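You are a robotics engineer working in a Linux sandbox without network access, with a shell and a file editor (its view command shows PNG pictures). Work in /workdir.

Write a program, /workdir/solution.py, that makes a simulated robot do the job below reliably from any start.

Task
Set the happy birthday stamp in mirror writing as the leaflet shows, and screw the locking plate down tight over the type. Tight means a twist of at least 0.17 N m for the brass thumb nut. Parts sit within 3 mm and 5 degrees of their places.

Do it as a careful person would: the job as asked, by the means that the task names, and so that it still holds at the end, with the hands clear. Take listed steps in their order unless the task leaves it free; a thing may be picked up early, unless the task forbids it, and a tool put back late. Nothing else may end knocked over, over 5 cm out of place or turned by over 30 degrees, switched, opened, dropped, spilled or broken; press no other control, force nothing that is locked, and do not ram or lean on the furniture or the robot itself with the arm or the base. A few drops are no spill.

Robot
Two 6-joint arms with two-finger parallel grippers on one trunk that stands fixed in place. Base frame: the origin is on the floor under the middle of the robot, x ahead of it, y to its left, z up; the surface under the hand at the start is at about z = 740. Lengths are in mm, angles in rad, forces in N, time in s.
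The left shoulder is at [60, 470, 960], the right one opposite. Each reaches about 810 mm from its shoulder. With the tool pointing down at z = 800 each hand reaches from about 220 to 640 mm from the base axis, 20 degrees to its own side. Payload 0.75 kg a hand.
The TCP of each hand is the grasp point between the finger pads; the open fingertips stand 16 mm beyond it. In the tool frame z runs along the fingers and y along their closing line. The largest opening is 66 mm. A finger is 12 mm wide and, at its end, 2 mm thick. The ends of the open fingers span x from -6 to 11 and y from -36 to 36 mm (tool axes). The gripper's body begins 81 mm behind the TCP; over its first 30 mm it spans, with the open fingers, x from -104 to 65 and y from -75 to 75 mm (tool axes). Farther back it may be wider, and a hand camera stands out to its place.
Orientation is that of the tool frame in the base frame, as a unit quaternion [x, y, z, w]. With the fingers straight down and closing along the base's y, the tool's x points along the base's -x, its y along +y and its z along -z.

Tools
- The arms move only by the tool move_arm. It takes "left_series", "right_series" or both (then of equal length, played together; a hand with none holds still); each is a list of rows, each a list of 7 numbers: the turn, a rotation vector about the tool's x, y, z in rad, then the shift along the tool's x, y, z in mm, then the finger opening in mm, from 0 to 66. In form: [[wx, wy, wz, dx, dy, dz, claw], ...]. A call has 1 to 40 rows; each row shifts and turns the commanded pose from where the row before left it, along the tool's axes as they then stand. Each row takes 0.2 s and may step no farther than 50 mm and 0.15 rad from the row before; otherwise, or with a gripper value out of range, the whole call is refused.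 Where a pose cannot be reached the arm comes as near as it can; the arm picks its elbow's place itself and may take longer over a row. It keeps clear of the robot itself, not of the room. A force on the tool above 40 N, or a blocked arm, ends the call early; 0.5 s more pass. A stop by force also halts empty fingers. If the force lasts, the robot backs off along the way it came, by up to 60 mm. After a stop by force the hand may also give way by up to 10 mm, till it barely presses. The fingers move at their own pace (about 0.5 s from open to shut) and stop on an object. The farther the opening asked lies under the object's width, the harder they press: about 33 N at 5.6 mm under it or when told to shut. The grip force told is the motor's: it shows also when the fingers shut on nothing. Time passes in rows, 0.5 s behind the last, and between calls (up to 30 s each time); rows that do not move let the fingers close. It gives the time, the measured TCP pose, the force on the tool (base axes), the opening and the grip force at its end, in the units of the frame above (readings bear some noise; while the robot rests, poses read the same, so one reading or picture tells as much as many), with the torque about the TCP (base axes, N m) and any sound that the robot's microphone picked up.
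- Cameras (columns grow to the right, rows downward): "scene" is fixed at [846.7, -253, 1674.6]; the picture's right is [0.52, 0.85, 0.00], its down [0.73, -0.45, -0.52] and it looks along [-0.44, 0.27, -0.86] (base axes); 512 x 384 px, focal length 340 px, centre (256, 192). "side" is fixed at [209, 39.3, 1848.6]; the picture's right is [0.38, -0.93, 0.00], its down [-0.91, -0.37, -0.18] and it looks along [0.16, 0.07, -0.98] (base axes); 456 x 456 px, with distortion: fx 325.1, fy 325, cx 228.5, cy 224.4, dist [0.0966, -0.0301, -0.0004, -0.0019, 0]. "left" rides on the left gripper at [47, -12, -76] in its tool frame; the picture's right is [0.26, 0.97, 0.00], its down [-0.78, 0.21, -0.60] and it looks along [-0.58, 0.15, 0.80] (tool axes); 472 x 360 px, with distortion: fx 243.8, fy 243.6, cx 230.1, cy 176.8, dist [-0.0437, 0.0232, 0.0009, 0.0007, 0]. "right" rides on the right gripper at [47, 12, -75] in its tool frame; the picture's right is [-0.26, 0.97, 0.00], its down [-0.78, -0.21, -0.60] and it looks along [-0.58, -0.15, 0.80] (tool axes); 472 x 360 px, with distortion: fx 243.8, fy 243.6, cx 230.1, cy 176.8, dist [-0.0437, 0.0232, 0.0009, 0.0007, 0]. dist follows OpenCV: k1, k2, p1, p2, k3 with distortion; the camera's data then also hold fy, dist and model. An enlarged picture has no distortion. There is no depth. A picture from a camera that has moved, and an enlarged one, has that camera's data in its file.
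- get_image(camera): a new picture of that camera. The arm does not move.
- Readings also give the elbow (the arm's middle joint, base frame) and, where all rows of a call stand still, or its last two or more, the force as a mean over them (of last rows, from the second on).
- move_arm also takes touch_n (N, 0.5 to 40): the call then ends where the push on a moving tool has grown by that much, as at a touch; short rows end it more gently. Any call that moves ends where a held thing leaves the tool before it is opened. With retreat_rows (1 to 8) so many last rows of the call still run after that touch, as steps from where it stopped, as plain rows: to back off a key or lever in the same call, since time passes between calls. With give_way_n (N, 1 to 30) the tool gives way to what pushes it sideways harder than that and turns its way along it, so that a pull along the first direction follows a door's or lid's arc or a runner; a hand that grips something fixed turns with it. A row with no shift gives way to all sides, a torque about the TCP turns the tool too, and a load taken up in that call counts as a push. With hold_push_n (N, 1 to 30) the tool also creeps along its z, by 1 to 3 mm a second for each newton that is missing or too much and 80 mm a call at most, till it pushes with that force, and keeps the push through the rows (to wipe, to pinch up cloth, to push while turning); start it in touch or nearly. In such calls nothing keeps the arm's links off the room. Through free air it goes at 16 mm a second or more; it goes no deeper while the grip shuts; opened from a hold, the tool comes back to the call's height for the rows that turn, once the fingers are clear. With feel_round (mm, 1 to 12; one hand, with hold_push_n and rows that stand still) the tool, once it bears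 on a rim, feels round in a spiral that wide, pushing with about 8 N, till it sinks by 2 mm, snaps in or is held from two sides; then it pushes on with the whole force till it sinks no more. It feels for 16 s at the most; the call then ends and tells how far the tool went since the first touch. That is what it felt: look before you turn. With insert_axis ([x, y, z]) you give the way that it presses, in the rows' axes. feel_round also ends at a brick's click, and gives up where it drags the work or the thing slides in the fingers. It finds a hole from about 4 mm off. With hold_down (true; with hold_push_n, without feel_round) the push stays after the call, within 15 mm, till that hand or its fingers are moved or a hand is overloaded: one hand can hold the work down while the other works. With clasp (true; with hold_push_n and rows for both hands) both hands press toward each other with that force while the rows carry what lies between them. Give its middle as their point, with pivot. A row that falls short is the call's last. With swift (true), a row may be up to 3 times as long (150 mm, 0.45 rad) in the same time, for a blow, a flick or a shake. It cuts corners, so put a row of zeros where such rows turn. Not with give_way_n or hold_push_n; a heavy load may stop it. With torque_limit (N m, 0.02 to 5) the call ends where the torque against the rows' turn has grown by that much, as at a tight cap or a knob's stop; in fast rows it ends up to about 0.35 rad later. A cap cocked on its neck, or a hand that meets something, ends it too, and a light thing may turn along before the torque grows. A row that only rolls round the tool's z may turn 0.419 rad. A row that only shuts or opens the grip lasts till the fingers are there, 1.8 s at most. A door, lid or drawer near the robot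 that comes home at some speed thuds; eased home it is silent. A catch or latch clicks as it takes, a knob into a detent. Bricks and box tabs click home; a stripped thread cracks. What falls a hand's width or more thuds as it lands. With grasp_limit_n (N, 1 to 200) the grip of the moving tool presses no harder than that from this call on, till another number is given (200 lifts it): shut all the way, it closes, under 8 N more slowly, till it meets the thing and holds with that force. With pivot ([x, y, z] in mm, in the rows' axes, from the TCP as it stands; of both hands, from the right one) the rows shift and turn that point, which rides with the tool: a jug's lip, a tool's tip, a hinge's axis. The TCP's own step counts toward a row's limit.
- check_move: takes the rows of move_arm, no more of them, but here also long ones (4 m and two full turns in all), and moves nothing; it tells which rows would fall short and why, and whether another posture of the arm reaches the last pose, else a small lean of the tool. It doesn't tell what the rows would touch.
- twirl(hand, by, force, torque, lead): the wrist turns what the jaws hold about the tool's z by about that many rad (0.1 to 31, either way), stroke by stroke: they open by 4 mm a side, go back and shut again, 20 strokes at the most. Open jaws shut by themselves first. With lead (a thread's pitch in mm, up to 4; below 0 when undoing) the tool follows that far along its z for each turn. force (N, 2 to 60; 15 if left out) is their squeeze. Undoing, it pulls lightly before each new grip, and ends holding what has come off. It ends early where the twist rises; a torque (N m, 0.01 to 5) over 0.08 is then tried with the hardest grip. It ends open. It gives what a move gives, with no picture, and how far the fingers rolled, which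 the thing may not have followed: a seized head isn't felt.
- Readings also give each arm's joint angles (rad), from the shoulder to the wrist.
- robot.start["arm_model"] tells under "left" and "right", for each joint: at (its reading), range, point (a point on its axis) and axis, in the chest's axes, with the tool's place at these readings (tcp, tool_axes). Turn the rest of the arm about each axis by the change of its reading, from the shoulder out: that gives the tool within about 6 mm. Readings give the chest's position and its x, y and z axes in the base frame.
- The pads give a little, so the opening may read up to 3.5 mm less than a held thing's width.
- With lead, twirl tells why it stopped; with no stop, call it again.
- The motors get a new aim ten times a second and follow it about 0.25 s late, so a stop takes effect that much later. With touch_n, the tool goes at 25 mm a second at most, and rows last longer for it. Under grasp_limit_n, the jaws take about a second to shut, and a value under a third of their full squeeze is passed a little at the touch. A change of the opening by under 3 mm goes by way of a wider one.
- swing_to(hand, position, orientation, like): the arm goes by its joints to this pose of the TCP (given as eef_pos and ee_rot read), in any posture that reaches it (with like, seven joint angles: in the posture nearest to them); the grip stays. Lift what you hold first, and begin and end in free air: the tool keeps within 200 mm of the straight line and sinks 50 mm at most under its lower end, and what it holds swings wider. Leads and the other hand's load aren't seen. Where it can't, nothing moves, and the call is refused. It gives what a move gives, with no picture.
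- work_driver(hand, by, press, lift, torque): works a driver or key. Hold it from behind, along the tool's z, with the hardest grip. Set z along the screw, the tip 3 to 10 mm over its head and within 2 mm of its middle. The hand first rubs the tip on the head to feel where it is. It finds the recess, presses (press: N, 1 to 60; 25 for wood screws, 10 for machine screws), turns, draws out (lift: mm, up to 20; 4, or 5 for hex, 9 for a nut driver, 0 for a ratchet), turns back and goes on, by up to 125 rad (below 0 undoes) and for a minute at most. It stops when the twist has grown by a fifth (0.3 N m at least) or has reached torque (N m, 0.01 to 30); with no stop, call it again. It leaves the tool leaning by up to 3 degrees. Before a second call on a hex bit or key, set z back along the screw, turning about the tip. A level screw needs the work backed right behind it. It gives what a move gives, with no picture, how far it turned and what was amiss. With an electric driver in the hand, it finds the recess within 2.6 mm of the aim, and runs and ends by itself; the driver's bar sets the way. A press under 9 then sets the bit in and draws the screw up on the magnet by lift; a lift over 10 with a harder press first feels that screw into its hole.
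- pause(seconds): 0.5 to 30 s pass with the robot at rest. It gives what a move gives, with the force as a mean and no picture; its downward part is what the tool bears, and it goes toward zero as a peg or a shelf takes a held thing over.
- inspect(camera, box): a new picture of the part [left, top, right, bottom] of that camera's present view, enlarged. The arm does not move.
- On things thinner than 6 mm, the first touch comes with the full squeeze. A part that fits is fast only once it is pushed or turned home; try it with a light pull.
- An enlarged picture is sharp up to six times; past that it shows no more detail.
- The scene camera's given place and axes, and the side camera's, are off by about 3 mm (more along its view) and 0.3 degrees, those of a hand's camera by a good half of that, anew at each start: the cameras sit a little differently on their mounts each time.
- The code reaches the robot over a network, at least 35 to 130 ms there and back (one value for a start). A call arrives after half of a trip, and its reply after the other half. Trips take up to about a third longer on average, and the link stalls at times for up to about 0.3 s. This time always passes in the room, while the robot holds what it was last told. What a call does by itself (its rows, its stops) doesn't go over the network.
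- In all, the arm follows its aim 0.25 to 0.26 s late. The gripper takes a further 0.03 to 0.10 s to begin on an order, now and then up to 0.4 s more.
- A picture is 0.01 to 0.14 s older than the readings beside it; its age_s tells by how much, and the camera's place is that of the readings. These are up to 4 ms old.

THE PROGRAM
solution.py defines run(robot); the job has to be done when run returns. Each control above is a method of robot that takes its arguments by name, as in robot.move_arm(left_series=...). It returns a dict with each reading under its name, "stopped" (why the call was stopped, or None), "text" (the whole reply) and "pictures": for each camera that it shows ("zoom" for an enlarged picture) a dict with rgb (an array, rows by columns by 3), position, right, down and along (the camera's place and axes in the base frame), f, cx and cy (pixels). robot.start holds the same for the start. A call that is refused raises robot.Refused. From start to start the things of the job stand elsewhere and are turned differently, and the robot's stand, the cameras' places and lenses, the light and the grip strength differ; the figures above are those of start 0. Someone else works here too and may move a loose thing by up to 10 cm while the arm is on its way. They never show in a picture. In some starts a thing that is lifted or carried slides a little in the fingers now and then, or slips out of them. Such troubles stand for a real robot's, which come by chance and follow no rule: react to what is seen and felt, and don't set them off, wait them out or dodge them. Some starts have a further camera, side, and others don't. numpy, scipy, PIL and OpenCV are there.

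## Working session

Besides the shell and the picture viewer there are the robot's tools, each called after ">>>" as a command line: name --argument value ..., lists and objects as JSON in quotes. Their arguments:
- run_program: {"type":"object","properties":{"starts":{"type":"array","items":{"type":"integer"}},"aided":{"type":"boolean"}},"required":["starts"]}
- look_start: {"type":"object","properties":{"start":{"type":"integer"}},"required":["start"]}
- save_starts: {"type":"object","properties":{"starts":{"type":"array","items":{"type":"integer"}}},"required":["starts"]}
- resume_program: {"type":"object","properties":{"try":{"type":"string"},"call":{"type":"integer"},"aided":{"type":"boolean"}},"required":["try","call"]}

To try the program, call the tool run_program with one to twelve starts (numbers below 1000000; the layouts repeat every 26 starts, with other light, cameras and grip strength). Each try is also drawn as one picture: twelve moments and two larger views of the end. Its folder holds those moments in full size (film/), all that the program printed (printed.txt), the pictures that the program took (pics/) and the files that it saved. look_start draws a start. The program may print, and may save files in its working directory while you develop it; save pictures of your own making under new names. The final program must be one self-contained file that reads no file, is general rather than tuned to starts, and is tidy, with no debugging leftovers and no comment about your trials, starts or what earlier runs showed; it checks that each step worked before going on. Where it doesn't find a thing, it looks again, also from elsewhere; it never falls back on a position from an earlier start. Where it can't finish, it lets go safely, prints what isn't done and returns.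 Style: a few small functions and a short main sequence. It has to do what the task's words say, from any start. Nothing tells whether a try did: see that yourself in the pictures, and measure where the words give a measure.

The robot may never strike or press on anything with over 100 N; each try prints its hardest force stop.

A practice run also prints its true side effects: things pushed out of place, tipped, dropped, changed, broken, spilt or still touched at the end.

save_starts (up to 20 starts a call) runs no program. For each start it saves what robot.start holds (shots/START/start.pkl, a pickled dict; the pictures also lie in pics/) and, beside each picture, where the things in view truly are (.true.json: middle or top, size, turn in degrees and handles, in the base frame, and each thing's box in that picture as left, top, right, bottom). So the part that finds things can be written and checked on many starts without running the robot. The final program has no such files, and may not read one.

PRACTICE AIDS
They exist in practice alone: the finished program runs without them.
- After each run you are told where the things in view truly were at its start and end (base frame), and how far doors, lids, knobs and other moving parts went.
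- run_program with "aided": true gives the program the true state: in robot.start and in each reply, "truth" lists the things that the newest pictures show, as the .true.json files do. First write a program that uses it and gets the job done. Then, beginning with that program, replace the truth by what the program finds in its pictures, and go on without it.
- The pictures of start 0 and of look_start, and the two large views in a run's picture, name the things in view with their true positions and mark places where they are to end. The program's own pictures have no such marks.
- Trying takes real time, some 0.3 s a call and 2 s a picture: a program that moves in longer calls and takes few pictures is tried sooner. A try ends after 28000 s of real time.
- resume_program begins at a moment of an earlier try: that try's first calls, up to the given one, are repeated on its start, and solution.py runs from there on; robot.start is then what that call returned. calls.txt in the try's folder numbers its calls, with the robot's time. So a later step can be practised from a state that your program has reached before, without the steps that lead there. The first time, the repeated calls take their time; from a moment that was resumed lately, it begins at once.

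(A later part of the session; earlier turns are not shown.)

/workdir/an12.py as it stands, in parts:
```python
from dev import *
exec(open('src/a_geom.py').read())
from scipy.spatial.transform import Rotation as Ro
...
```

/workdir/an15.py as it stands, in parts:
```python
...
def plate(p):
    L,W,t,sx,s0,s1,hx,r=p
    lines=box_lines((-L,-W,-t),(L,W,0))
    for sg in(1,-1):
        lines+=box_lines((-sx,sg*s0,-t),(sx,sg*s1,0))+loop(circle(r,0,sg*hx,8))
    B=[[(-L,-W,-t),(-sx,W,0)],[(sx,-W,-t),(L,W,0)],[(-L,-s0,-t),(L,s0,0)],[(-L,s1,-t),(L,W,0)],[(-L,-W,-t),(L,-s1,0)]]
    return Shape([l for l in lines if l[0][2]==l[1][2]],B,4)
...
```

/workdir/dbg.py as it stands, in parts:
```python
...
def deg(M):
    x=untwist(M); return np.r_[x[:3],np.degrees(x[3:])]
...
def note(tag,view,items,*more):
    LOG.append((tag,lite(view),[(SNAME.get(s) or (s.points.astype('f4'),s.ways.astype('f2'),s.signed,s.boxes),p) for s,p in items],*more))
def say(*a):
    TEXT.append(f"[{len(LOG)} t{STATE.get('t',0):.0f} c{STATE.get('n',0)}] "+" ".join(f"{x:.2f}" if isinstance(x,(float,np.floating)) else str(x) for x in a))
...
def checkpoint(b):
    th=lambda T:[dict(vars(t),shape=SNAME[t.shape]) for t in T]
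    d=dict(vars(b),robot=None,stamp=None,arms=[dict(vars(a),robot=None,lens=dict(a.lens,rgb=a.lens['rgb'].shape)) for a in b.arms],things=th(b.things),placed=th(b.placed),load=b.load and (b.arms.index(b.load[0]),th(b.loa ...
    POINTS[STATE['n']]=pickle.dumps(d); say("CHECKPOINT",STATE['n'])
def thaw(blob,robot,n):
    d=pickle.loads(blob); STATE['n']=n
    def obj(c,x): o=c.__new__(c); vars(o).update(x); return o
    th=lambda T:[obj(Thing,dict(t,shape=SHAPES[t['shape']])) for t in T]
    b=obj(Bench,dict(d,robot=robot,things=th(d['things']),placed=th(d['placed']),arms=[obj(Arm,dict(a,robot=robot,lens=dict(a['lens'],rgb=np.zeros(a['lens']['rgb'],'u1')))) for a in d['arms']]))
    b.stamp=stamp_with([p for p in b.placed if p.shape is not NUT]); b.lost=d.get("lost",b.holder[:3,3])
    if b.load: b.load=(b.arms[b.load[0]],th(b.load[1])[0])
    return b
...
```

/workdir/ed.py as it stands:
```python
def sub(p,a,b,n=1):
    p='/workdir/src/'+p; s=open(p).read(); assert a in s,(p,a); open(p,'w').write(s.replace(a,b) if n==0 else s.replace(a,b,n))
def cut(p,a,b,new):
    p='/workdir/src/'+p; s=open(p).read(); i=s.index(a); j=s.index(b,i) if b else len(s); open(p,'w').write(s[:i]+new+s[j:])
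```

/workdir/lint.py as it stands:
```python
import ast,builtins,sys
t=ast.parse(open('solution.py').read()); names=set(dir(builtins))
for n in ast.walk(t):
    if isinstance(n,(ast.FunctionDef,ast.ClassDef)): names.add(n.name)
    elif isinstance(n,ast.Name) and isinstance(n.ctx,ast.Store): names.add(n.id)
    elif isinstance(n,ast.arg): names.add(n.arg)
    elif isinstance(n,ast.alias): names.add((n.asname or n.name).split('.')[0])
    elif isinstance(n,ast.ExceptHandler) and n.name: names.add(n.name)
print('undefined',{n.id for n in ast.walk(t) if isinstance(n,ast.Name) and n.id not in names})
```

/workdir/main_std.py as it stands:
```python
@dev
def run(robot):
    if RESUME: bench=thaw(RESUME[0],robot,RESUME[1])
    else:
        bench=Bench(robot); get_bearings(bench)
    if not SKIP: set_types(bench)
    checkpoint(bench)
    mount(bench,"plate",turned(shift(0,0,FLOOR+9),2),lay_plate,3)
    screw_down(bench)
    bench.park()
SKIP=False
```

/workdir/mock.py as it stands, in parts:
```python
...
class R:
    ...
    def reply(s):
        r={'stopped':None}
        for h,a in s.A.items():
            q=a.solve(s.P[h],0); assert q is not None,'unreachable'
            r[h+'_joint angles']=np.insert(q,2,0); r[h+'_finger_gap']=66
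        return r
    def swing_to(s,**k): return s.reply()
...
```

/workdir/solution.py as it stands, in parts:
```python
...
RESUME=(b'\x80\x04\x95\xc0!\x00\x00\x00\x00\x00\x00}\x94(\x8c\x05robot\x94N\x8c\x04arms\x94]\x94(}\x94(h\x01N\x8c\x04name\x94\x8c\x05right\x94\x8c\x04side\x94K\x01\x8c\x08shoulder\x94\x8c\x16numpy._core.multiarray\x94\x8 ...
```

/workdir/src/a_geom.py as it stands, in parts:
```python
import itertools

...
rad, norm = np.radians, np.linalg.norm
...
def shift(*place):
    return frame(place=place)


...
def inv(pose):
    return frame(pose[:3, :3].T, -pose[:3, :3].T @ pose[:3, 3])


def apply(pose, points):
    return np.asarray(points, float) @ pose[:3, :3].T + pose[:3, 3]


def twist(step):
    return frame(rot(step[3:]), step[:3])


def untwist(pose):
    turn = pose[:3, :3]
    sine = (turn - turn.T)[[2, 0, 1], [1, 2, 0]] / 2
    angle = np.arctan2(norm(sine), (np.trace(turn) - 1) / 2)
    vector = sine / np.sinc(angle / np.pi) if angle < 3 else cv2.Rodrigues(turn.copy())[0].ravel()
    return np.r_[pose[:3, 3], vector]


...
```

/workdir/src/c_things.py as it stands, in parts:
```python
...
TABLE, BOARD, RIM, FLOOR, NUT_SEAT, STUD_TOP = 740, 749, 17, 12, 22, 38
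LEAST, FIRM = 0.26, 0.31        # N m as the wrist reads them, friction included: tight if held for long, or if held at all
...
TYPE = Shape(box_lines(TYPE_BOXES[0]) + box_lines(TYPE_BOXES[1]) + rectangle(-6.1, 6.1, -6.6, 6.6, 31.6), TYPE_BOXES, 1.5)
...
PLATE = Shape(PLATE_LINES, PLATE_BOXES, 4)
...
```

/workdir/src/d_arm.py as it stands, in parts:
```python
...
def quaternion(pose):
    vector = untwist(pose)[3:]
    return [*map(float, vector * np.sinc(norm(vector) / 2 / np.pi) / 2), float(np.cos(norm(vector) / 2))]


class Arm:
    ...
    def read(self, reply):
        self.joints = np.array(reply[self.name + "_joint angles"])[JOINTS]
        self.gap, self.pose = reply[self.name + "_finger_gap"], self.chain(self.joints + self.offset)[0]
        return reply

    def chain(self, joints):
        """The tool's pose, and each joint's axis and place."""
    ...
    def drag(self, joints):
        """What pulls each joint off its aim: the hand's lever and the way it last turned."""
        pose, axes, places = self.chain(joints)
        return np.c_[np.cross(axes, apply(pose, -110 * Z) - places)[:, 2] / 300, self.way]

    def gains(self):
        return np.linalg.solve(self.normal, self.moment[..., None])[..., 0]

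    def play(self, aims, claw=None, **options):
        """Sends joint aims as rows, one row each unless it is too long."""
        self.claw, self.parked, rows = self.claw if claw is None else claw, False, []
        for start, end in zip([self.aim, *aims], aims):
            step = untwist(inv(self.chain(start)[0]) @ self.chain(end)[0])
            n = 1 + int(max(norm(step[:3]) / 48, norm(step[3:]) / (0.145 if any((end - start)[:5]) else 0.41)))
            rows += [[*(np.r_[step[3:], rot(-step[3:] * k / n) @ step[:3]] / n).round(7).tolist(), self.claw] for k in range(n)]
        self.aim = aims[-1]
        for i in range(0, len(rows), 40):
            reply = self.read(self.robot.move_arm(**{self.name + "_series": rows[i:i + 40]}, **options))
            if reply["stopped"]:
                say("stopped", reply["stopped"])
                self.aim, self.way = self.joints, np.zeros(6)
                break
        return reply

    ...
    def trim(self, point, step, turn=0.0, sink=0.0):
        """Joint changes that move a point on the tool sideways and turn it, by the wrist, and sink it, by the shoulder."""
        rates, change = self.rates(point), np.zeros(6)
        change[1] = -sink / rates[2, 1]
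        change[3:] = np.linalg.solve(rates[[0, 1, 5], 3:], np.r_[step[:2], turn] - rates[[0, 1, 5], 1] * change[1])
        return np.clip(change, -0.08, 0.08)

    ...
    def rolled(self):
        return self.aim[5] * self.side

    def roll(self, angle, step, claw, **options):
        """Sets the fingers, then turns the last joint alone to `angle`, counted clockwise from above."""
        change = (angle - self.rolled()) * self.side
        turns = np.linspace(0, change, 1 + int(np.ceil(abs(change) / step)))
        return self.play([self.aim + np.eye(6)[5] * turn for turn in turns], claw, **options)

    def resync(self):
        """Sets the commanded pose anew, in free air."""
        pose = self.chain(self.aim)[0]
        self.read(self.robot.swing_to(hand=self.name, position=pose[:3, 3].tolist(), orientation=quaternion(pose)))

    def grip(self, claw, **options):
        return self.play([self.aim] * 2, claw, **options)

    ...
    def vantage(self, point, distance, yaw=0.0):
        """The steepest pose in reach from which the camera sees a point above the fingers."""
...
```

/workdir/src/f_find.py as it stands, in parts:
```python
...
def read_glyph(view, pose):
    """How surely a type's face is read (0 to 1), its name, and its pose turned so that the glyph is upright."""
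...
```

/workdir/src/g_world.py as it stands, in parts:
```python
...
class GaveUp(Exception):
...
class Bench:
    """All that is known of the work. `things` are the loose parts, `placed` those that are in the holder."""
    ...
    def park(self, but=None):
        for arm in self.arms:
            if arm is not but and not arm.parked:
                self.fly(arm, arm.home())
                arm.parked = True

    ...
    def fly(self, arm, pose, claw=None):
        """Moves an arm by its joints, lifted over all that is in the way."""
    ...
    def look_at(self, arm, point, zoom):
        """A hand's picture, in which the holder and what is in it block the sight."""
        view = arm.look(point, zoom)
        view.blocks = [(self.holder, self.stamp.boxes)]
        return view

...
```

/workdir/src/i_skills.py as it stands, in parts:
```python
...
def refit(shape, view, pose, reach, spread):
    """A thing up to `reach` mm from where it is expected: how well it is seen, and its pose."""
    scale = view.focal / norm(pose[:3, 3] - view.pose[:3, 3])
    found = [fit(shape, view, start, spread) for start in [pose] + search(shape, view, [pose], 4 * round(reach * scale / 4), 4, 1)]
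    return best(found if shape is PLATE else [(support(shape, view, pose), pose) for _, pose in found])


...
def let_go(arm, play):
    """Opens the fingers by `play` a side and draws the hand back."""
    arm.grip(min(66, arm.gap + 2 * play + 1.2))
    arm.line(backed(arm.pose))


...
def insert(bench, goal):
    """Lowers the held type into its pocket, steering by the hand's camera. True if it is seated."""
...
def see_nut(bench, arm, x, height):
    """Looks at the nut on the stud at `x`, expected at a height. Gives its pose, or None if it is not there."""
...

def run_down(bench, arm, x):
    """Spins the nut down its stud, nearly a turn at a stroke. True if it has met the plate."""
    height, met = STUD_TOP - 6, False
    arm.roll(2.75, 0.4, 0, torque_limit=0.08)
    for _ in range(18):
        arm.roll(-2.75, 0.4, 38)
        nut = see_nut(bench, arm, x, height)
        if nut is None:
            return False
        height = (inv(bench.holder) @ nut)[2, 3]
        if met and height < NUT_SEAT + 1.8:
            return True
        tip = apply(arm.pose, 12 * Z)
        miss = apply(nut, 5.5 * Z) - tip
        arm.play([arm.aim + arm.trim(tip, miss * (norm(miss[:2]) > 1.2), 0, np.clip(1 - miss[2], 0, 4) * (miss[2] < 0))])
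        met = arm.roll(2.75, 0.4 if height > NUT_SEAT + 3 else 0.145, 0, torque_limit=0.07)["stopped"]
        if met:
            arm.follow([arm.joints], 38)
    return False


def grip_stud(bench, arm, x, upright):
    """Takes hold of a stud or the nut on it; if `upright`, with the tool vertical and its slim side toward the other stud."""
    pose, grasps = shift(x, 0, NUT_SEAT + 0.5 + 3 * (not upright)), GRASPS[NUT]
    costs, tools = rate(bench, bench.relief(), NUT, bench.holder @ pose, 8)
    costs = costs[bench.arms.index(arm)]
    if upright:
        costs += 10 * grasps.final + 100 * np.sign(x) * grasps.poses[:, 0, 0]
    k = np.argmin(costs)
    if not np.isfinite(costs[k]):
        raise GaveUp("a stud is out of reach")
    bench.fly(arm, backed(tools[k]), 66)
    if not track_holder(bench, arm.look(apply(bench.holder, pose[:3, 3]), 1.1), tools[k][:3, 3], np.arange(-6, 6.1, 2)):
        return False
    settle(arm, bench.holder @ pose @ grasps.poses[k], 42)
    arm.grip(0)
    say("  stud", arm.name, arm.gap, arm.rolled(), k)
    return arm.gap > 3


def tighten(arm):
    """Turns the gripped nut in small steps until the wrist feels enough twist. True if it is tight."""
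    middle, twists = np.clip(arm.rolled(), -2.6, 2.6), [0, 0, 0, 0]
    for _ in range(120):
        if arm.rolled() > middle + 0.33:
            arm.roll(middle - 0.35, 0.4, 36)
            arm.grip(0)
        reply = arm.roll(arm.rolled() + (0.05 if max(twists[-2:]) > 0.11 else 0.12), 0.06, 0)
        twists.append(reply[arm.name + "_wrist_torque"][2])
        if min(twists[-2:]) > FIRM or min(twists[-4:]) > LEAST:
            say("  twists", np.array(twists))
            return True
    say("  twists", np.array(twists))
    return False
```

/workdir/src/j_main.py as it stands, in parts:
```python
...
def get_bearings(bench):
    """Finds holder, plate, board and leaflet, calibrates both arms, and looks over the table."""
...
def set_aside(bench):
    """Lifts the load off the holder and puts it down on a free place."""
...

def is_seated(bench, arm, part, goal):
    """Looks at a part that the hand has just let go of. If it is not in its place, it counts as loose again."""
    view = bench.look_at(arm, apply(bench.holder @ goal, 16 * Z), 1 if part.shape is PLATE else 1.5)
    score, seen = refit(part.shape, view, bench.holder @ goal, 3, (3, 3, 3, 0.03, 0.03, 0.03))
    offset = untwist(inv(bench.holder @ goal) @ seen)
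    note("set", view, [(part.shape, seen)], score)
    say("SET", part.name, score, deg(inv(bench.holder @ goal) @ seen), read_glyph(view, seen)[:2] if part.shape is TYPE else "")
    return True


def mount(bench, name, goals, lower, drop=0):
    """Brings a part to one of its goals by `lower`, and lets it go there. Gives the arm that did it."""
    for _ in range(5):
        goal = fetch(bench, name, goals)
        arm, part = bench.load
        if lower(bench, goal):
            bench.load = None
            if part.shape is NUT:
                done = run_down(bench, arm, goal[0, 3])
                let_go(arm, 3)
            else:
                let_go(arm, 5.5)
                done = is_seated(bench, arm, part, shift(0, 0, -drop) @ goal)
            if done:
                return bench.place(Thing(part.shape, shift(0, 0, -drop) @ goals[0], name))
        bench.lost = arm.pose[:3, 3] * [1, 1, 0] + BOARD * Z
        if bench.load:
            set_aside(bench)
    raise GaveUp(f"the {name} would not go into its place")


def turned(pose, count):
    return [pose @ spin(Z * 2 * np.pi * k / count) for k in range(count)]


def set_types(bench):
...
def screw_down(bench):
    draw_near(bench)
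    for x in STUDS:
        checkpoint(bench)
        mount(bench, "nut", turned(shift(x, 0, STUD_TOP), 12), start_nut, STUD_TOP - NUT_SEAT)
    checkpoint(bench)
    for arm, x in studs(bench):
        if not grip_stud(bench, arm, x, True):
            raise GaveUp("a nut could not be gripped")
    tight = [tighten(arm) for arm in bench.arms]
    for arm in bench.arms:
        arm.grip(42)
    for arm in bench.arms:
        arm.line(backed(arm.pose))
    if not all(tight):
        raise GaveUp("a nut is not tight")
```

View /workdir/v/a.png

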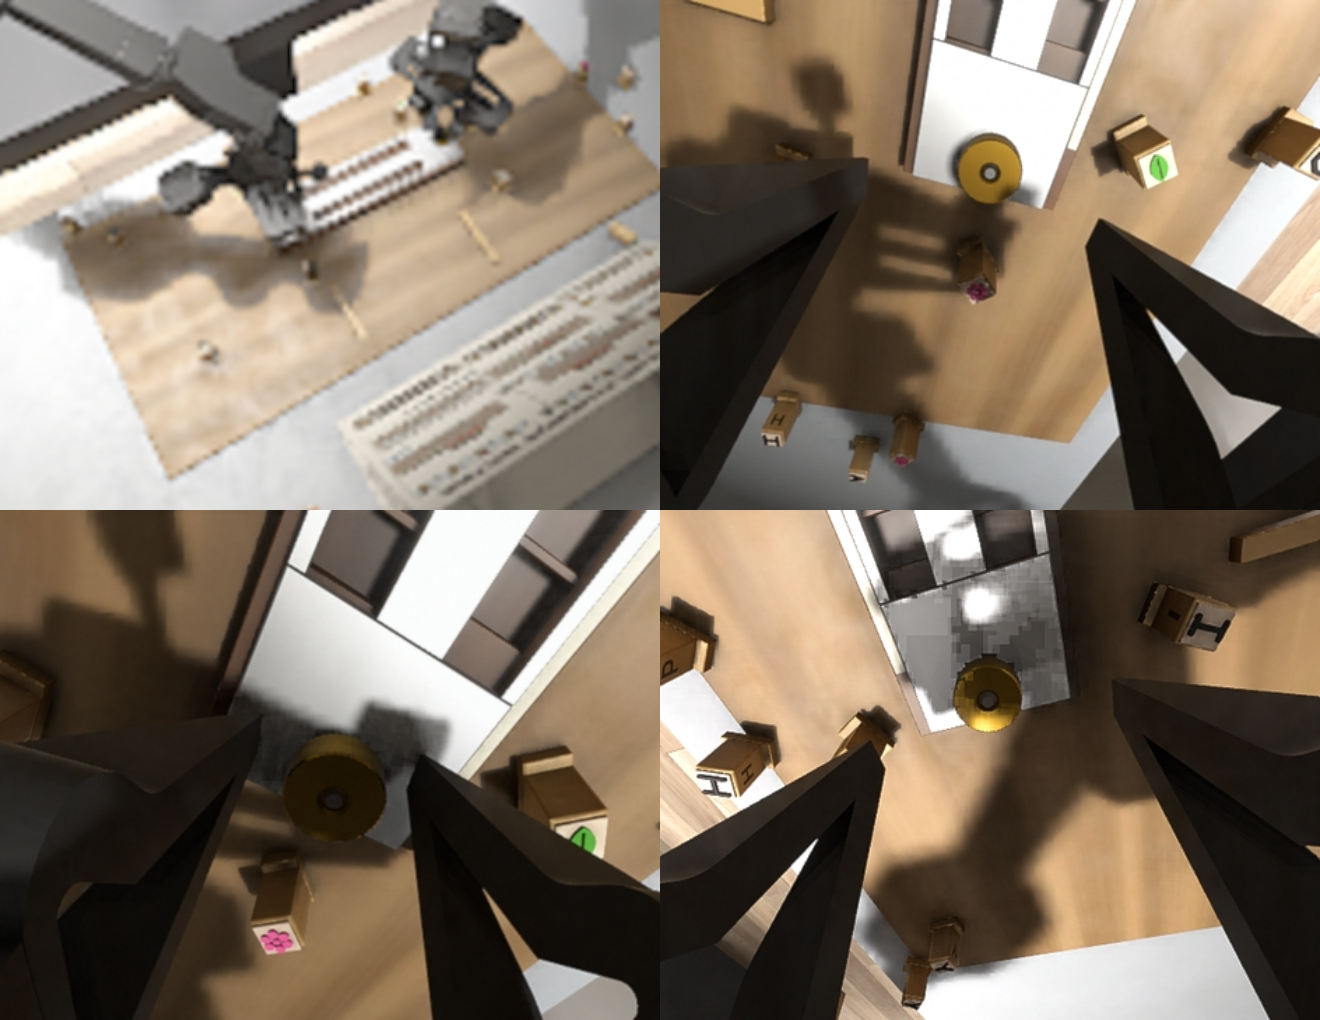

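```bash
cd /workdir && cat src/b_vision.py src/f_find.py src/e_calib.py; cat ed.py lg.sh
```

```text
# ---------------------------------------------------------------- pictures and wire models

TONES = np.array([[0.33, 0.34, 0.33], [1, -1, 0], [0.35, 0.35, -0.7]], "f4")
FINGER = [[(x, y, z) for x, z, inner, outer in part for y in (inner, outer)] for part in (
    [(-4.5, 16.5, 0, 3), (8.3, 15, 0, 3), (26, -47, 6, 21), (-14, -60, 5, 21)],
    [(22, -45, 7, 21), (30, -52, 8, 23), (34, -60, 9, 23), (30, -68, 9, 23), (-14, -68, 8, 23), (-14, -50, 7, 21)])]


def camera_pose(picture):
    axes = np.array([picture[k] for k in ("right", "down", "along")], float).T
    left, _, right = np.linalg.svd(axes)
    return frame(left @ right, picture["position"])


def zoom_box(picture, pose, point, zoom):
    """The part of a camera's picture that shows a point enlarged."""
    size, local = np.array(picture["rgb"].shape[1::-1]), apply(inv(pose), point)
    half = size / np.clip(zoom, 1, 6) / 2
    middle = np.clip([picture["cx"], picture["cy"]] + picture["f"] * local[:2] / local[2], half, size - half)
    return [round(v) for v in np.r_[middle - half, middle + half]]


def sample(image, pixels, how=cv2.INTER_LINEAR):
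    shape = pixels.shape[:-1]
    grid = pixels.reshape(shape[0], -1, 2).astype("f4")
    return cv2.remap(image, grid, None, how).reshape(shape + image.shape[2:])


class View:
    """An undistorted picture, its camera's pose, its gradients and where nothing blocks the sight."""

    def __init__(self, picture, pose):
        self.rgb, self.pose, self.focal = picture["rgb"], pose, picture["f"]
        self.centre = np.array([picture["cx"], picture["cy"]])
        self.size = np.array(self.rgb.shape[1::-1])
        tone = self.rgb.astype("f4") @ TONES.T
        level = cv2.GaussianBlur(tone[..., 0], (0, 0), 3)[..., None] + 12
        self.gx, self.gy = (cv2.Scharr(tone, -1, *d, scale=1 / 32) / level for d in ((1, 0), (0, 1)))
        self.open = np.pad(np.ones(self.size[::-1] - 6, "u1"), 3)
        self.fields, self.blocks = {}, []

    def pixels(self, local):
        return self.centre + self.focal * local[..., :2] / np.maximum(local[..., 2:], 1)

    def project(self, points):
        return self.pixels(apply(inv(self.pose), points))

    def on_level(self, pixel, height):
        ray = self.pose[:3, :3] @ np.r_[(pixel - self.centre) / self.focal, 1]
        return self.pose[:3, 3] + ray * (height - self.pose[2, 3]) / ray[2]

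    def clear(self, pixels):
        return sample(self.open, pixels[:, None], cv2.INTER_NEAREST)[:, 0] > 0

    def hide(self, points, hidden=True):
        cv2.fillConvexPoly(self.open, cv2.convexHull(self.project(points).astype("i4")), int(not hidden))

    def from_above(self, middle, half, scale):
        """The picture redrawn square to the table, round a point, at `scale` pixels a millimetre."""
        size, pose = int(2 * half * scale), frame(np.diag([1.0, -1, -1]), self.pose[:3, 3])
        local = apply(inv(pose), middle)
        focal, centre = scale * local[2], size / 2 - scale * local[:2]
        rays = np.dstack([*np.meshgrid(np.arange(size) - centre[0], np.arange(size) - centre[1]), np.full((size, size), focal)])
        pixels = self.pixels(rays @ pose[:3, :3] @ self.pose[:3, :3])
        view = View({"rgb": sample(self.rgb, pixels), "f": focal, "cx": centre[0], "cy": centre[1]}, pose)
        view.open &= sample(self.open, pixels, cv2.INTER_NEAREST)
        return view

    def spots(self, scale):
        """Pixels with sharp edges of several directions round them; `scale` is in pixels a millimetre."""
        xx, xy, yy = (self.gx ** 2).sum(2), (self.gx * self.gy).sum(2), (self.gy ** 2).sum(2)
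        sharp = np.maximum((xx + yy) ** 0.5 - cv2.GaussianBlur((xx + yy) ** 0.5, (0, 0), 2.5), 0)
        weight = self.open * sharp ** 2 / (sharp ** 2 + 0.012 ** 2) / (xx + yy + 1e-9)
        xx, xy, yy = (cv2.GaussianBlur(weight * t, (0, 0), 6.5 * scale) for t in (xx, xy, yy))
        corner = (xx + yy) / 2 - np.hypot((xx - yy) / 2, xy)
        peaks = np.argwhere((corner == cv2.dilate(corner, np.ones((2 * int(8 * scale) + 1,) * 2))) & (corner > 0.045))
        return peaks[np.argsort(-corner[tuple(peaks.T)]), ::-1]

    def field(self, blur, border):
        """How near each pixel is to an edge of each of twelve directions."""
        if (blur, border) not in self.fields:
            a, b = (self.gx ** 2 - self.gy ** 2).sum(2), 2 * (self.gx * self.gy).sum(2)
            strength, angle = np.hypot(a, b) ** 0.5, np.arctan2(b, a) / 2
            grid = np.dstack(np.meshgrid(*map(np.arange, self.size)))
            step = np.dstack([np.cos(angle), np.sin(angle)])
            ridge = (strength >= sample(strength, grid + step)) & (strength >= sample(strength, grid - step))
            edge = ridge * self.open * strength ** 2 / (strength ** 2 + 0.02 ** 2)
            block = np.ones((2 * int(blur / 1.5) + 1,) * 2)
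            layers = [edge * np.maximum(np.cos(2 * angle - k * np.pi / 6), 0) ** 3 for k in range(12)]
            layers = np.array([cv2.GaussianBlur(cv2.dilate(e.astype("f4"), block), (0, 0), blur / 2) for e in layers])
            self.fields[blur, border] = np.pad(layers - layers.mean(0), ((0,), (border,), (border,)))
        return self.fields[blur, border]


class Shape:
    """Points on a thing's edges, and the boxes that hide them. Signed edges are brighter on their left."""

    def __init__(self, lines, boxes, step, signed=()):
        points, ways, flags = [], [], []
        for i, (a, b) in enumerate(np.array([*lines, *signed], float)):
            n = max(1, round(norm(b - a) / step))
            points += list(a + np.outer((np.arange(n) + 0.5) / n, b - a))
            ways += [(b - a) / norm(b - a)] * n
            flags += [i >= len(lines)] * n
        self.points, self.ways, self.signed = np.array(points), np.array(ways), np.array(flags)
        self.boxes = np.array(boxes, float) + [[0.12], [-0.12]]
        self.corners = np.concatenate([corners_of(box) for box in boxes])
        self.middle = (self.corners.min(0) + self.corners.max(0)) / 2

    def seen(self, view, pose):
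        """The visible points: index, pixel, direction in the picture, place before the camera."""
        relative = inv(view.pose) @ pose
        hidden = np.zeros(len(self.points), bool)
        for place, boxes in [(pose, self.boxes), *view.blocks]:
            points = apply(inv(place) @ pose, self.points)
            cuts = (boxes[:, :, None] - points) / (apply(inv(place), view.pose[:3, 3]) - points + 1e-6)
            hidden |= (cuts.max(1).min(-1) > np.maximum(cuts.min(1).max(-1), 0)).any(0)
        local = apply(relative, self.points)
        pixels = view.pixels(local)
        along = view.pixels(local + 0.1 * self.ways @ relative[:3, :3].T) - pixels
        length = norm(along, axis=1)
        k = np.flatnonzero(~hidden & (local[:, 2] > 20) & (length * local[:, 2] > 0.025 * view.focal))
        return k, pixels[k], along[k] / length[k, None], local[k]


def corners_of(box):
    return np.array(list(itertools.product(*zip(*box))), float)


def box_lines(box):
    corners = corners_of(box)
    return [(corners[i], corners[i | bit]) for i in range(8) for bit in (1, 2, 4) if not i & bit]


def loop(corners):
    return list(zip(corners, [*corners[1:], corners[0]]))


def rectangle(x0, x1, y0, y1, z):
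    return loop([(x0, y0, z), (x1, y0, z), (x1, y1, z), (x0, y1, z)])


def circle(radius, z, x=0, n=16):
    return [(x + radius * np.cos(a), radius * np.sin(a), z) for a in np.arange(n) * 2 * np.pi / n]


def nearest_edges(view, pixels, along, reach, signed):
    """For each model point: the normal, the distance along it to a fitting edge, and that edge's quality."""
    normal, steps = along[:, ::-1] * [-1, 1], np.arange(-reach - 1, reach + 1.01, 0.5)
    grid = (pixels[:, None, None] + normal[:, None, None] * steps[:, None, None]
            + along[:, None, None] * np.array([[-2.0], [0], [2]]))
    gx, gy = (sum(np.moveaxis(sample(g, grid), 2, 0)) / 3 for g in (view.gx, view.gy))
    nx, ny = normal[:, 0, None, None], normal[:, 1, None, None]
    across = gx * nx + gy * ny
    strength = norm(across, axis=2) * ~(signed[:, None] & (across[..., 0] > 0))
    middle = strength[:, 1:-1]
    quality = np.maximum(middle - 2 * norm(gx * ny - gy * nx, axis=2)[:, 1:-1], 0)
    quality = quality / (quality + 0.02) * (middle >= strength[:, :-2]) * (middle > strength[:, 2:])
    quality *= sample(view.open, grid[:, 1:-1, 1], cv2.INTER_NEAREST)
    i, j = np.arange(len(pixels)), np.argmax(quality * np.exp(-0.5 * (steps[1:-1] / (0.6 * reach)) ** 2), 1)
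    a, b, c = strength[i, j], strength[i, j + 1], strength[i, j + 2]
    return normal, steps[j + 1] + np.clip(0.25 * (a - c) / np.minimum(a - 2 * b + c, -1e-6), -0.5, 0.5), quality[i, j]


def measure(shape, view, pose, reach):
    k, pixels, along, local = shape.seen(view, pose)
    clear = view.clear(pixels) if len(k) else []
    if not any(clear):
        return np.zeros((0, 6)), np.zeros(0), np.zeros(0), k[:0]
    k, local = k[clear], local[clear]
    normal, gap, quality = nearest_edges(view, pixels[clear], along[clear], reach, shape.signed[k])
    slope = np.c_[normal, -(normal * local[:, :2]).sum(1) / local[:, 2]] * view.focal / local[:, 2:]
    slope = slope @ view.pose[:3, :3].T @ pose[:3, :3]
    return np.c_[slope, np.cross(shape.points[k], slope)], gap, quality, k


def fit(shape, view, pose, spread=(20, 20, 20, 0.2, 0.2, 0.2), reaches=(6, 4, 3, 2, 2), axes=np.eye(3)):
    """Draws the model onto the picture's edges, free by `spread` along and about `axes`. Gives the fit (0 to 1) and pose."""
    root = np.kron(np.eye(2), axes.T @ pose[:3, :3]) / np.array(spread)[:, None]
    first, prior = pose, root.T @ root
    for reach in reaches:
        slopes, gaps, quality, _ = measure(shape, view, pose, reach)
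        pull, step = prior @ untwist(inv(first) @ pose), np.zeros(6)
        for _ in range(3):
            weighted = slopes.T * quality / (1 + ((gaps - slopes @ step) / (0.35 * reach)) ** 2) * 2 / reach ** 2
            step = np.linalg.solve(weighted @ slopes + prior, weighted @ gaps - pull)
        pose = pose @ twist(step)
    hits = quality * np.exp(-0.5 * ((gaps - slopes @ step) / (0.4 * reaches[-1])) ** 2)
    return hits.sum() / max(len(hits), len(shape.points) / 8), pose


def support(shape, view, pose):
    """The share of a model's edges that the picture shows, with most weight on the side where it shows fewest."""
    k, pixels, along, _ = shape.seen(view, pose)
    if len(k) < 20:
        return 0
    normal, gaps, quality = nearest_edges(view, pixels, along, 2, shape.signed[k])
    outward = normal * np.sign((normal * (pixels - view.project(apply(pose, shape.middle)))).sum(1))[:, None]
    sides = np.maximum(outward @ np.array(circle(1, 0, n=12))[:, :2].T, 0) ** 2
    shares = quality * np.exp(-0.5 * (gaps / 0.8) ** 2) @ sides / (np.where(view.clear(pixels), 1, 0.6) @ sides + 0.01 * len(k))
    return (shares.min() + np.median(shares)) / 2 * (sides.mean(0).min() > 0.03)


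def search(shape, view, poses, reach, blur, keep):
    """Slides the model at each pose over the picture, by up to `reach` pixels, and gives the best poses."""
    stride = max(1, int(blur / 1.4))
    reach = stride * int(np.ceil(reach / stride))
    field = view.field(blur, 2 * reach + 1)
    windows = np.lib.stride_tricks.sliding_window_view(field, (2 * reach + 1,) * 2, (1, 2))[..., ::stride, ::stride]
    found = []
    for pose in poses:
        k, pixels, along, local = shape.seen(view, pose)
        near = ((pixels > -reach) & (pixels < view.size + reach - 1)).all(1)
        if near.sum() < 10:
            continue
        layer = np.round(np.arctan2(along[near, 1], along[near, 0]) * 12 / np.pi + 6).astype(int) % 12
        column, row = np.round(pixels[near]).astype(int).T + reach + 1
        scores = windows[layer, row, column].sum(0) / len(k)
        middle = local[near].mean(0)
        slide = np.array(np.unravel_index(scores.argmax(), scores.shape))[::-1] * stride - reach
        found.append((scores.max(), shift(*view.pose[:3, :2] @ slide * middle[2] / view.focal) @ pose))
    return [pose for _, pose in sorted(found, key=lambda f: -f[0])[:keep]]


def best(results):
    return max(results, key=lambda result: result[0], default=(0, None))


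# ---------------------------------------------------------------- finding and reading the small parts

def turns(tilts, span, step):
    return [rot(Z * yaw) @ rot(rad(tilt)) for tilt in tilts for yaw in rad(np.arange(0, span, step))]


ATTITUDES = [  # the likeliest first: shape, orientations, how firmly these are known
    (TYPE, turns([0 * X], 180, 10), 0.02), (NUT, [np.eye(3)], 0.02), (TYPE, turns([90 * Y, 98 * X], 360, 10), 0.02),
    (NUT, turns([25 * X, 45 * X, 65 * X, 85 * X], 360, 20), 0.2),
    (TYPE, turns([k * axis for k in (25, 50, 72, 112) for axis in (X, Y)], 360, 12) + turns([180 * X], 180, 10), 0.2)]


def sharpened(image):
    return cv2.GaussianBlur(image, (0, 0), 1) - 0.8 * cv2.GaussianBlur(image, (0, 0), 7)


def glyph_image(name):
    image = np.zeros((201, 201), "u1")
    cv2.polylines(image, [np.round(np.array(line) * 15 + 100).astype("i4") for line in STROKES[name]], False, 255, 23)
    return sharpened(cv2.resize(image, (67, 67), interpolation=cv2.INTER_AREA).astype("f4"))[4:-4, 4:-4]


GLYPHS = {name: glyph_image(name) for name in STROKES}


def read_glyph(view, pose):
    """How surely a type's face is read (0 to 1), its name, and its pose turned so that the glyph is upright."""
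    steps, sight = np.arange(-34, 35) / 5.06, apply(inv(pose), view.pose[:3, 3]) - 33 * Z
    pixels = view.project(apply(pose, np.dstack([*np.meshgrid(steps, steps), np.full((69, 69), 32.5)])))
    if sight[2] < 0.35 * norm(sight) or view.clear(pixels.reshape(-1, 2)).mean() < 0.9:
        return 0, None, pose
    ink = sharpened(-np.log(sample(view.rgb, pixels).min(2) + np.float32(10)))
    found = sorted((cv2.matchTemplate(np.rot90(ink, k).copy(), image, cv2.TM_CCOEFF_NORMED).max(), name, k)
                   for name, image in GLYPHS.items() for k in range(2 if name in SYMMETRIC else 4))
    score, name, k = found[-1]
    return score, name, pose @ spin(Z * k * np.pi / 2)


def identify(view, pixel, ground, reach, attitudes=ATTITUDES):
    """The type or nut that lies within `reach` mm of a pixel: fit, shape and pose."""
    found = []
    for shape, orientations, firm in attitudes:
        poses = []
        for turn in orientations:
            height = ground - ((shape.corners - shape.middle) @ turn[2]).min()
            poses.append(frame(turn, view.on_level(pixel, height)) @ shift(*-shape.middle))
        scale = view.focal / apply(inv(view.pose), view.on_level(pixel, ground))[2]
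        for pose in search(shape, view, poses, 8 * round(reach * scale / 8), max(3, round(scale * 1.2)), 3):
            pose = fit(shape, view, pose, (8, 8, 6, firm, firm, 0.2))[1]
            found.append((support(shape, view, pose) - firm / 5, shape, pose))
        if best(found)[0] > 0.52:
            break
    return max(found, key=lambda f: f[0], default=(0, None, None))


# ---------------------------------------------------------------- the large things, and calibration on the holder

def fixed_views(robot, point, width):
    """Enlarged pictures of the fixed cameras, about `width` mm wide at the point."""
    views = []
    for name in sorted(set(robot.start["pictures"]) & {"scene", "side"}):
        picture = robot.start["pictures"][name]
        pose = camera_pose(picture)
        zoom = picture["rgb"].shape[0] * norm(pose[:3, 3] - point) / picture["f"] / width
        views.append(View(robot.inspect(camera=name, box=zoom_box(picture, pose, point, zoom))["pictures"]["zoom"], pose))
    return views


def anywhere(shape, view, middle, yaws, reach, base=np.eye(4)):
    """A large thing up to `reach` mm from `middle`, at one of the yaws: fit and pose."""
    poses = [shift(*middle) @ spin(Z * yaw) @ base for yaw in rad(yaws)]
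    half = reach + np.ptp(shape.corners, axis=0).max() / 2
    above = view.from_above(apply(poses[0], shape.middle), half, 230 / half)
    poses = search(shape, above, poses, int(reach * 230 / half), 2.6, 6)
    if shape.signed.any():
        poses = [p @ spin(Z * turn) @ shift(8.4 * k, 0, 0) for p in poses for turn in (0, np.pi) for k in range(-2, 3)]
        poses = search(shape, above, poses, 3, 1.5, 10)
    return best(fit(shape, view, pose, (6, 6, 1.5, 0.01, 0.01, 0.05), (4, 3, 2)) for pose in poses)


def level(pose, height):
    return shift(*pose[:2, 3], height) @ spin(Z * heading(pose))


def holder_near(view, guess, rough):
    """The holder where it is expected; `rough` if the arm is not calibrated yet."""
    sight = guess[:3, 3] - view.pose[:3, 3]
    poses = [shift(*sight * k) @ guess @ spin(Z * yaw) for k in ((-0.06, -0.03, 0, 0.03, 0.06) if rough else (0,))
             for yaw in rad(np.arange(-10, 10.1, 1.25) if rough else (-1.5, 0, 1.5))]
    found = best(fit(HOLDER, view, p) for p in search(HOLDER, view, poses, 60 if rough else 16, 3, 6 if rough else 2))
    if found[1] is None or not rough:
        return found
    return best([found] + [fit(HOLDER, view, found[1] @ shift(x, 0, 0)) for x in (-16.8, 16.8)])


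def adjust(arms, sightings, guess):
    """Joint offsets, camera mounts and the holder's place that explain all sightings of the holder."""
    spread = np.r_[np.tile([0.05] * 6 + [1.5] * 3 + [0.004] * 3, 2), 7, 7, 0.015]

    def unpack(x):
        x = x * spread
        for arm, part in zip(arms, x[:24].reshape(2, 12)):
            arm.offset, arm.mount = part[:6], arm.nominal_mount @ twist(part[6:])
            arm.pose = arm.chain(arm.joints + arm.offset)[0]
        return guess @ shift(*x[24:26], 0) @ spin(Z * x[26])

    def misfit(x):
        back = inv(unpack(x))
        return np.concatenate([x, *(untwist(back @ arm.chain(joints + arm.offset)[0] @ arm.mount @ seen)
                                    / [0.8, 0.8, 1.2, 0.015, 0.006, 0.005] for arm, joints, seen in sightings)])

    result = least_squares(misfit, np.zeros(27), loss="soft_l1", f_scale=2, ftol=1e-4)
    STATE["resid"] = result.fun[27:].reshape(-1, 6)
    return unpack(result.x)


def calibrate(arms, guess):
    """Looks at the holder from several sides with each hand. Gives the holder's pose."""
    holder, sightings = guess, []
    for arm in arms:
        count = 0
        for yaw, distance in ((0, 230), (0.3, 180), (1.5, 170), (2.9, 190), (-0.6, 150), (-1.7, 170), (-2.8, 190), (0.8, 240)):
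            middle = apply(holder, Z * RIM)
            pose = arm.vantage(middle, distance, heading(holder) % np.pi - np.pi / 2 + yaw * arm.side)
            if pose is None or count == 6:
                continue
            arm.follow([arm.solve(pose)])
            view = arm.look(middle, distance / 160)
            score, seen = holder_near(view, holder, count < 2)
            note("cal", view, [(HOLDER, seen)], score)
            if score > 0.35:
                sightings.append((arm, arm.joints, inv(view.pose) @ seen))
                holder, count = adjust(arms, sightings, guess), count + 1
        arm.follow([arm.solve(arm.home())])
        arm.parked = True
    return holder
def sub(p,a,b,n=1):
    p='/workdir/src/'+p; s=open(p).read(); assert a in s,(p,a); open(p,'w').write(s.replace(a,b) if n==0 else s.replace(a,b,n))
def cut(p,a,b,new):
    p='/workdir/src/'+p; s=open(p).read(); i=s.index(a); j=s.index(b,i) if b else len(s); open(p,'w').write(s[:i]+new+s[j:])
#!/bin/sh
# compact log
grep -v "held\|settle\|CHECK" runs/$1*/log.txt | sed -E 's/holder ([0-9.]+) \[[^]]*\] load/h \1/; s/ +/ /g; s/np.float32//; s/(\.[0-9])[0-9]+/\1/g' | cut -c1-130
```

```bash
cd /workdir && python - <<'E'
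from ed import *
sub('d_arm.py','''                self.aim, self.way = self.joints, np.zeros(6)
                break''','''                self.way = np.zeros(6)
                self.aim = self.joints + (self.drag(self.joints) * self.gains()).sum(1)
                self.resync()
                break''')
cut('d_arm.py','    def resync(self):','    def grip(self','''    def resync(self):
        """Sets the commanded pose anew, as rows only tell its changes."""
        pose, like = self.chain(self.aim)[0], np.insert(self.aim, 2, 0).tolist()
        with contextlib.suppress(self.robot.Refused):
            self.read(self.robot.swing_to(hand=self.name, position=pose[:3, 3].tolist(), orientation=quaternion(pose), like=like))

''')
sub('a_geom.py','import itertools','import contextlib\nimport itertools')
sub('d_arm.py','''        self.gap, self.pose = reply[self.name + "_finger_gap"], self.chain(self.joints + self.offset)[0]
''','''        self.gap, self.pose = reply[self.name + "_finger_gap"], self.chain(self.joints + self.offset)[0]
        self.torque = -self.chain(self.joints)[0][:3, 2] @ reply[self.name + "_wrist_torque"]
''')
cut('i_skills.py','def run_down(','def grip_stud(','''def run_down(bench, arm, x):
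    """Spins the nut down its stud, nearly a turn at a stroke, until it meets the plate. False if there is no nut."""
    height, met = STUD_TOP - 6, 0
    arm.roll(2.75, 0.4, 0, torque_limit=0.08)
    for _ in range(20):
        if arm.gap < 15:
            return False
        arm.roll(-2.75, 0.4, 38)
        nut = see_nut(bench, arm, x, height)
        if nut is not None:
            height, tip = (inv(bench.holder) @ nut)[2, 3], apply(arm.pose, 12 * Z)
            miss = apply(nut, 5.5 * Z) - tip
            arm.play([arm.aim + arm.trim(tip, miss * (norm(miss[:2]) > 1.2), 0, np.clip(1 - miss[2], 0, 4) * (miss[2] < 0))])
        stopped = arm.roll(2.75, 0.4 if height > NUT_SEAT + 3.5 else 0.145, 0, torque_limit=0.07)["stopped"]
        met = met + 1 if stopped else 0
        say("  stroke", arm.rolled(), arm.gap, arm.torque)
        if met and height < NUT_SEAT + 1.5 * met:
            return True
    raise GaveUp("a nut does not run down its stud")


''')
cut('i_skills.py','def tighten(',None,'''def tighten(arm):
    """Turns the gripped nut in small steps until the wrist feels enough twist. True if it is tight."""
    middle, twists = np.clip(arm.rolled(), -2.6, 2.6), [0, 0, 0, 0]
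    for _ in range(120):
        if arm.rolled() > middle + 0.33:
            arm.roll(middle - 0.35, 0.4, 36)
            arm.grip(0)
        arm.roll(arm.rolled() + (0.05 if max(twists[-2:]) > 0.11 else 0.12), 0.06, 0)
        twists.append(arm.torque)
        if min(twists[-2:]) > FIRM or min(twists[-4:]) > LEAST:
            say("  twists", np.array(twists))
            arm.roll(middle, 0.4, 36)
            arm.grip(0)
            return True
    say("  twists", np.array(twists))
    return False
''')
sub('j_main.py','''    tight = [tighten(arm) for arm in bench.arms]
''','''    tight = [tighten(arm) for arm in bench.arms * 2][2:]
''')
cut('j_main.py','def is_seated(','def mount(','''def is_seated(bench, arm, part, goal):
    """Checks that a part which the hand has just let go of is in its place; looks from farther off if in doubt."""
    for again in (False, True):
        point = apply(bench.holder @ goal, part.shape.middle)
        if again:
            bench.fly(arm, arm.vantage(point, 150), 66)
        view = bench.look_at(arm, point, 1 if part.shape is PLATE else 1.5)
        score, seen = refit(part.shape, view, bench.holder @ goal, 3, (3, 3, 3, 0.03, 0.03, 0.03))
        sure, name, _ = read_glyph(view, seen) if part.shape is TYPE else (0, None, None)
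        offset = untwist(inv(bench.holder @ goal) @ seen)
        note("set", view, [(part.shape, seen)], score)
        say("SET", part.name, score, deg(inv(bench.holder @ goal) @ seen), sure, name)
        if (score > 0.35 or sure > 0.6 and name == part.name) and norm(offset[:3]) < 4.5 and norm(offset[3:]) < 0.1:
            return True
    return False


''')
E
cat >> src/j_main.py <<'E'


def withdraw(bench):
    """Puts down what is held, opens the hands and takes them away from the work."""
    with contextlib.suppress(GaveUp):
        if bench.load:
            set_aside(bench)
    for arm in bench.arms:
        if not arm.parked:
            let_go(arm, 6)
    bench.park()
E
cat > main.py <<'E'
@dev
def run(robot):
    bench=thaw(RESUME[0],robot,RESUME[1]) if RESUME else Bench(robot)
    try:
        if not RESUME: get_bearings(bench)
        set_types(bench)
        checkpoint(bench)
        mount(bench,"plate",turned(shift(0,0,FLOOR+9),2),lay_plate,3)
        screw_down(bench)
        bench.park(); print("DONE")
    except GaveUp as why:
        say("GAVEUP",why); print("GAVEUP",why); withdraw(bench)
E
cp main.py main_std.py; ./mk.sh; python lint.py; python mock.py 2>&1 | tail -5; grep -h "fixed" runs/0*/log.txt | cut -c1-170 | tail -8
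```

```text
undefined set()
                    ~^^^^^^^^
KeyError: 'text'

cpu 1 t 0
0
[4 t9 c8] fixed [  0.72 407.44 -14.25] [  0.82 536.81 -14.29] [  0.81 440.03 -18.1 ] [  0.86 637.96  30.25]
[4 t9 c8] fixed [  0.72 407.44 -14.25] [  0.82 536.81 -14.29] [  0.81 440.03 -18.1 ] [  0.86 637.96  30.25]
```

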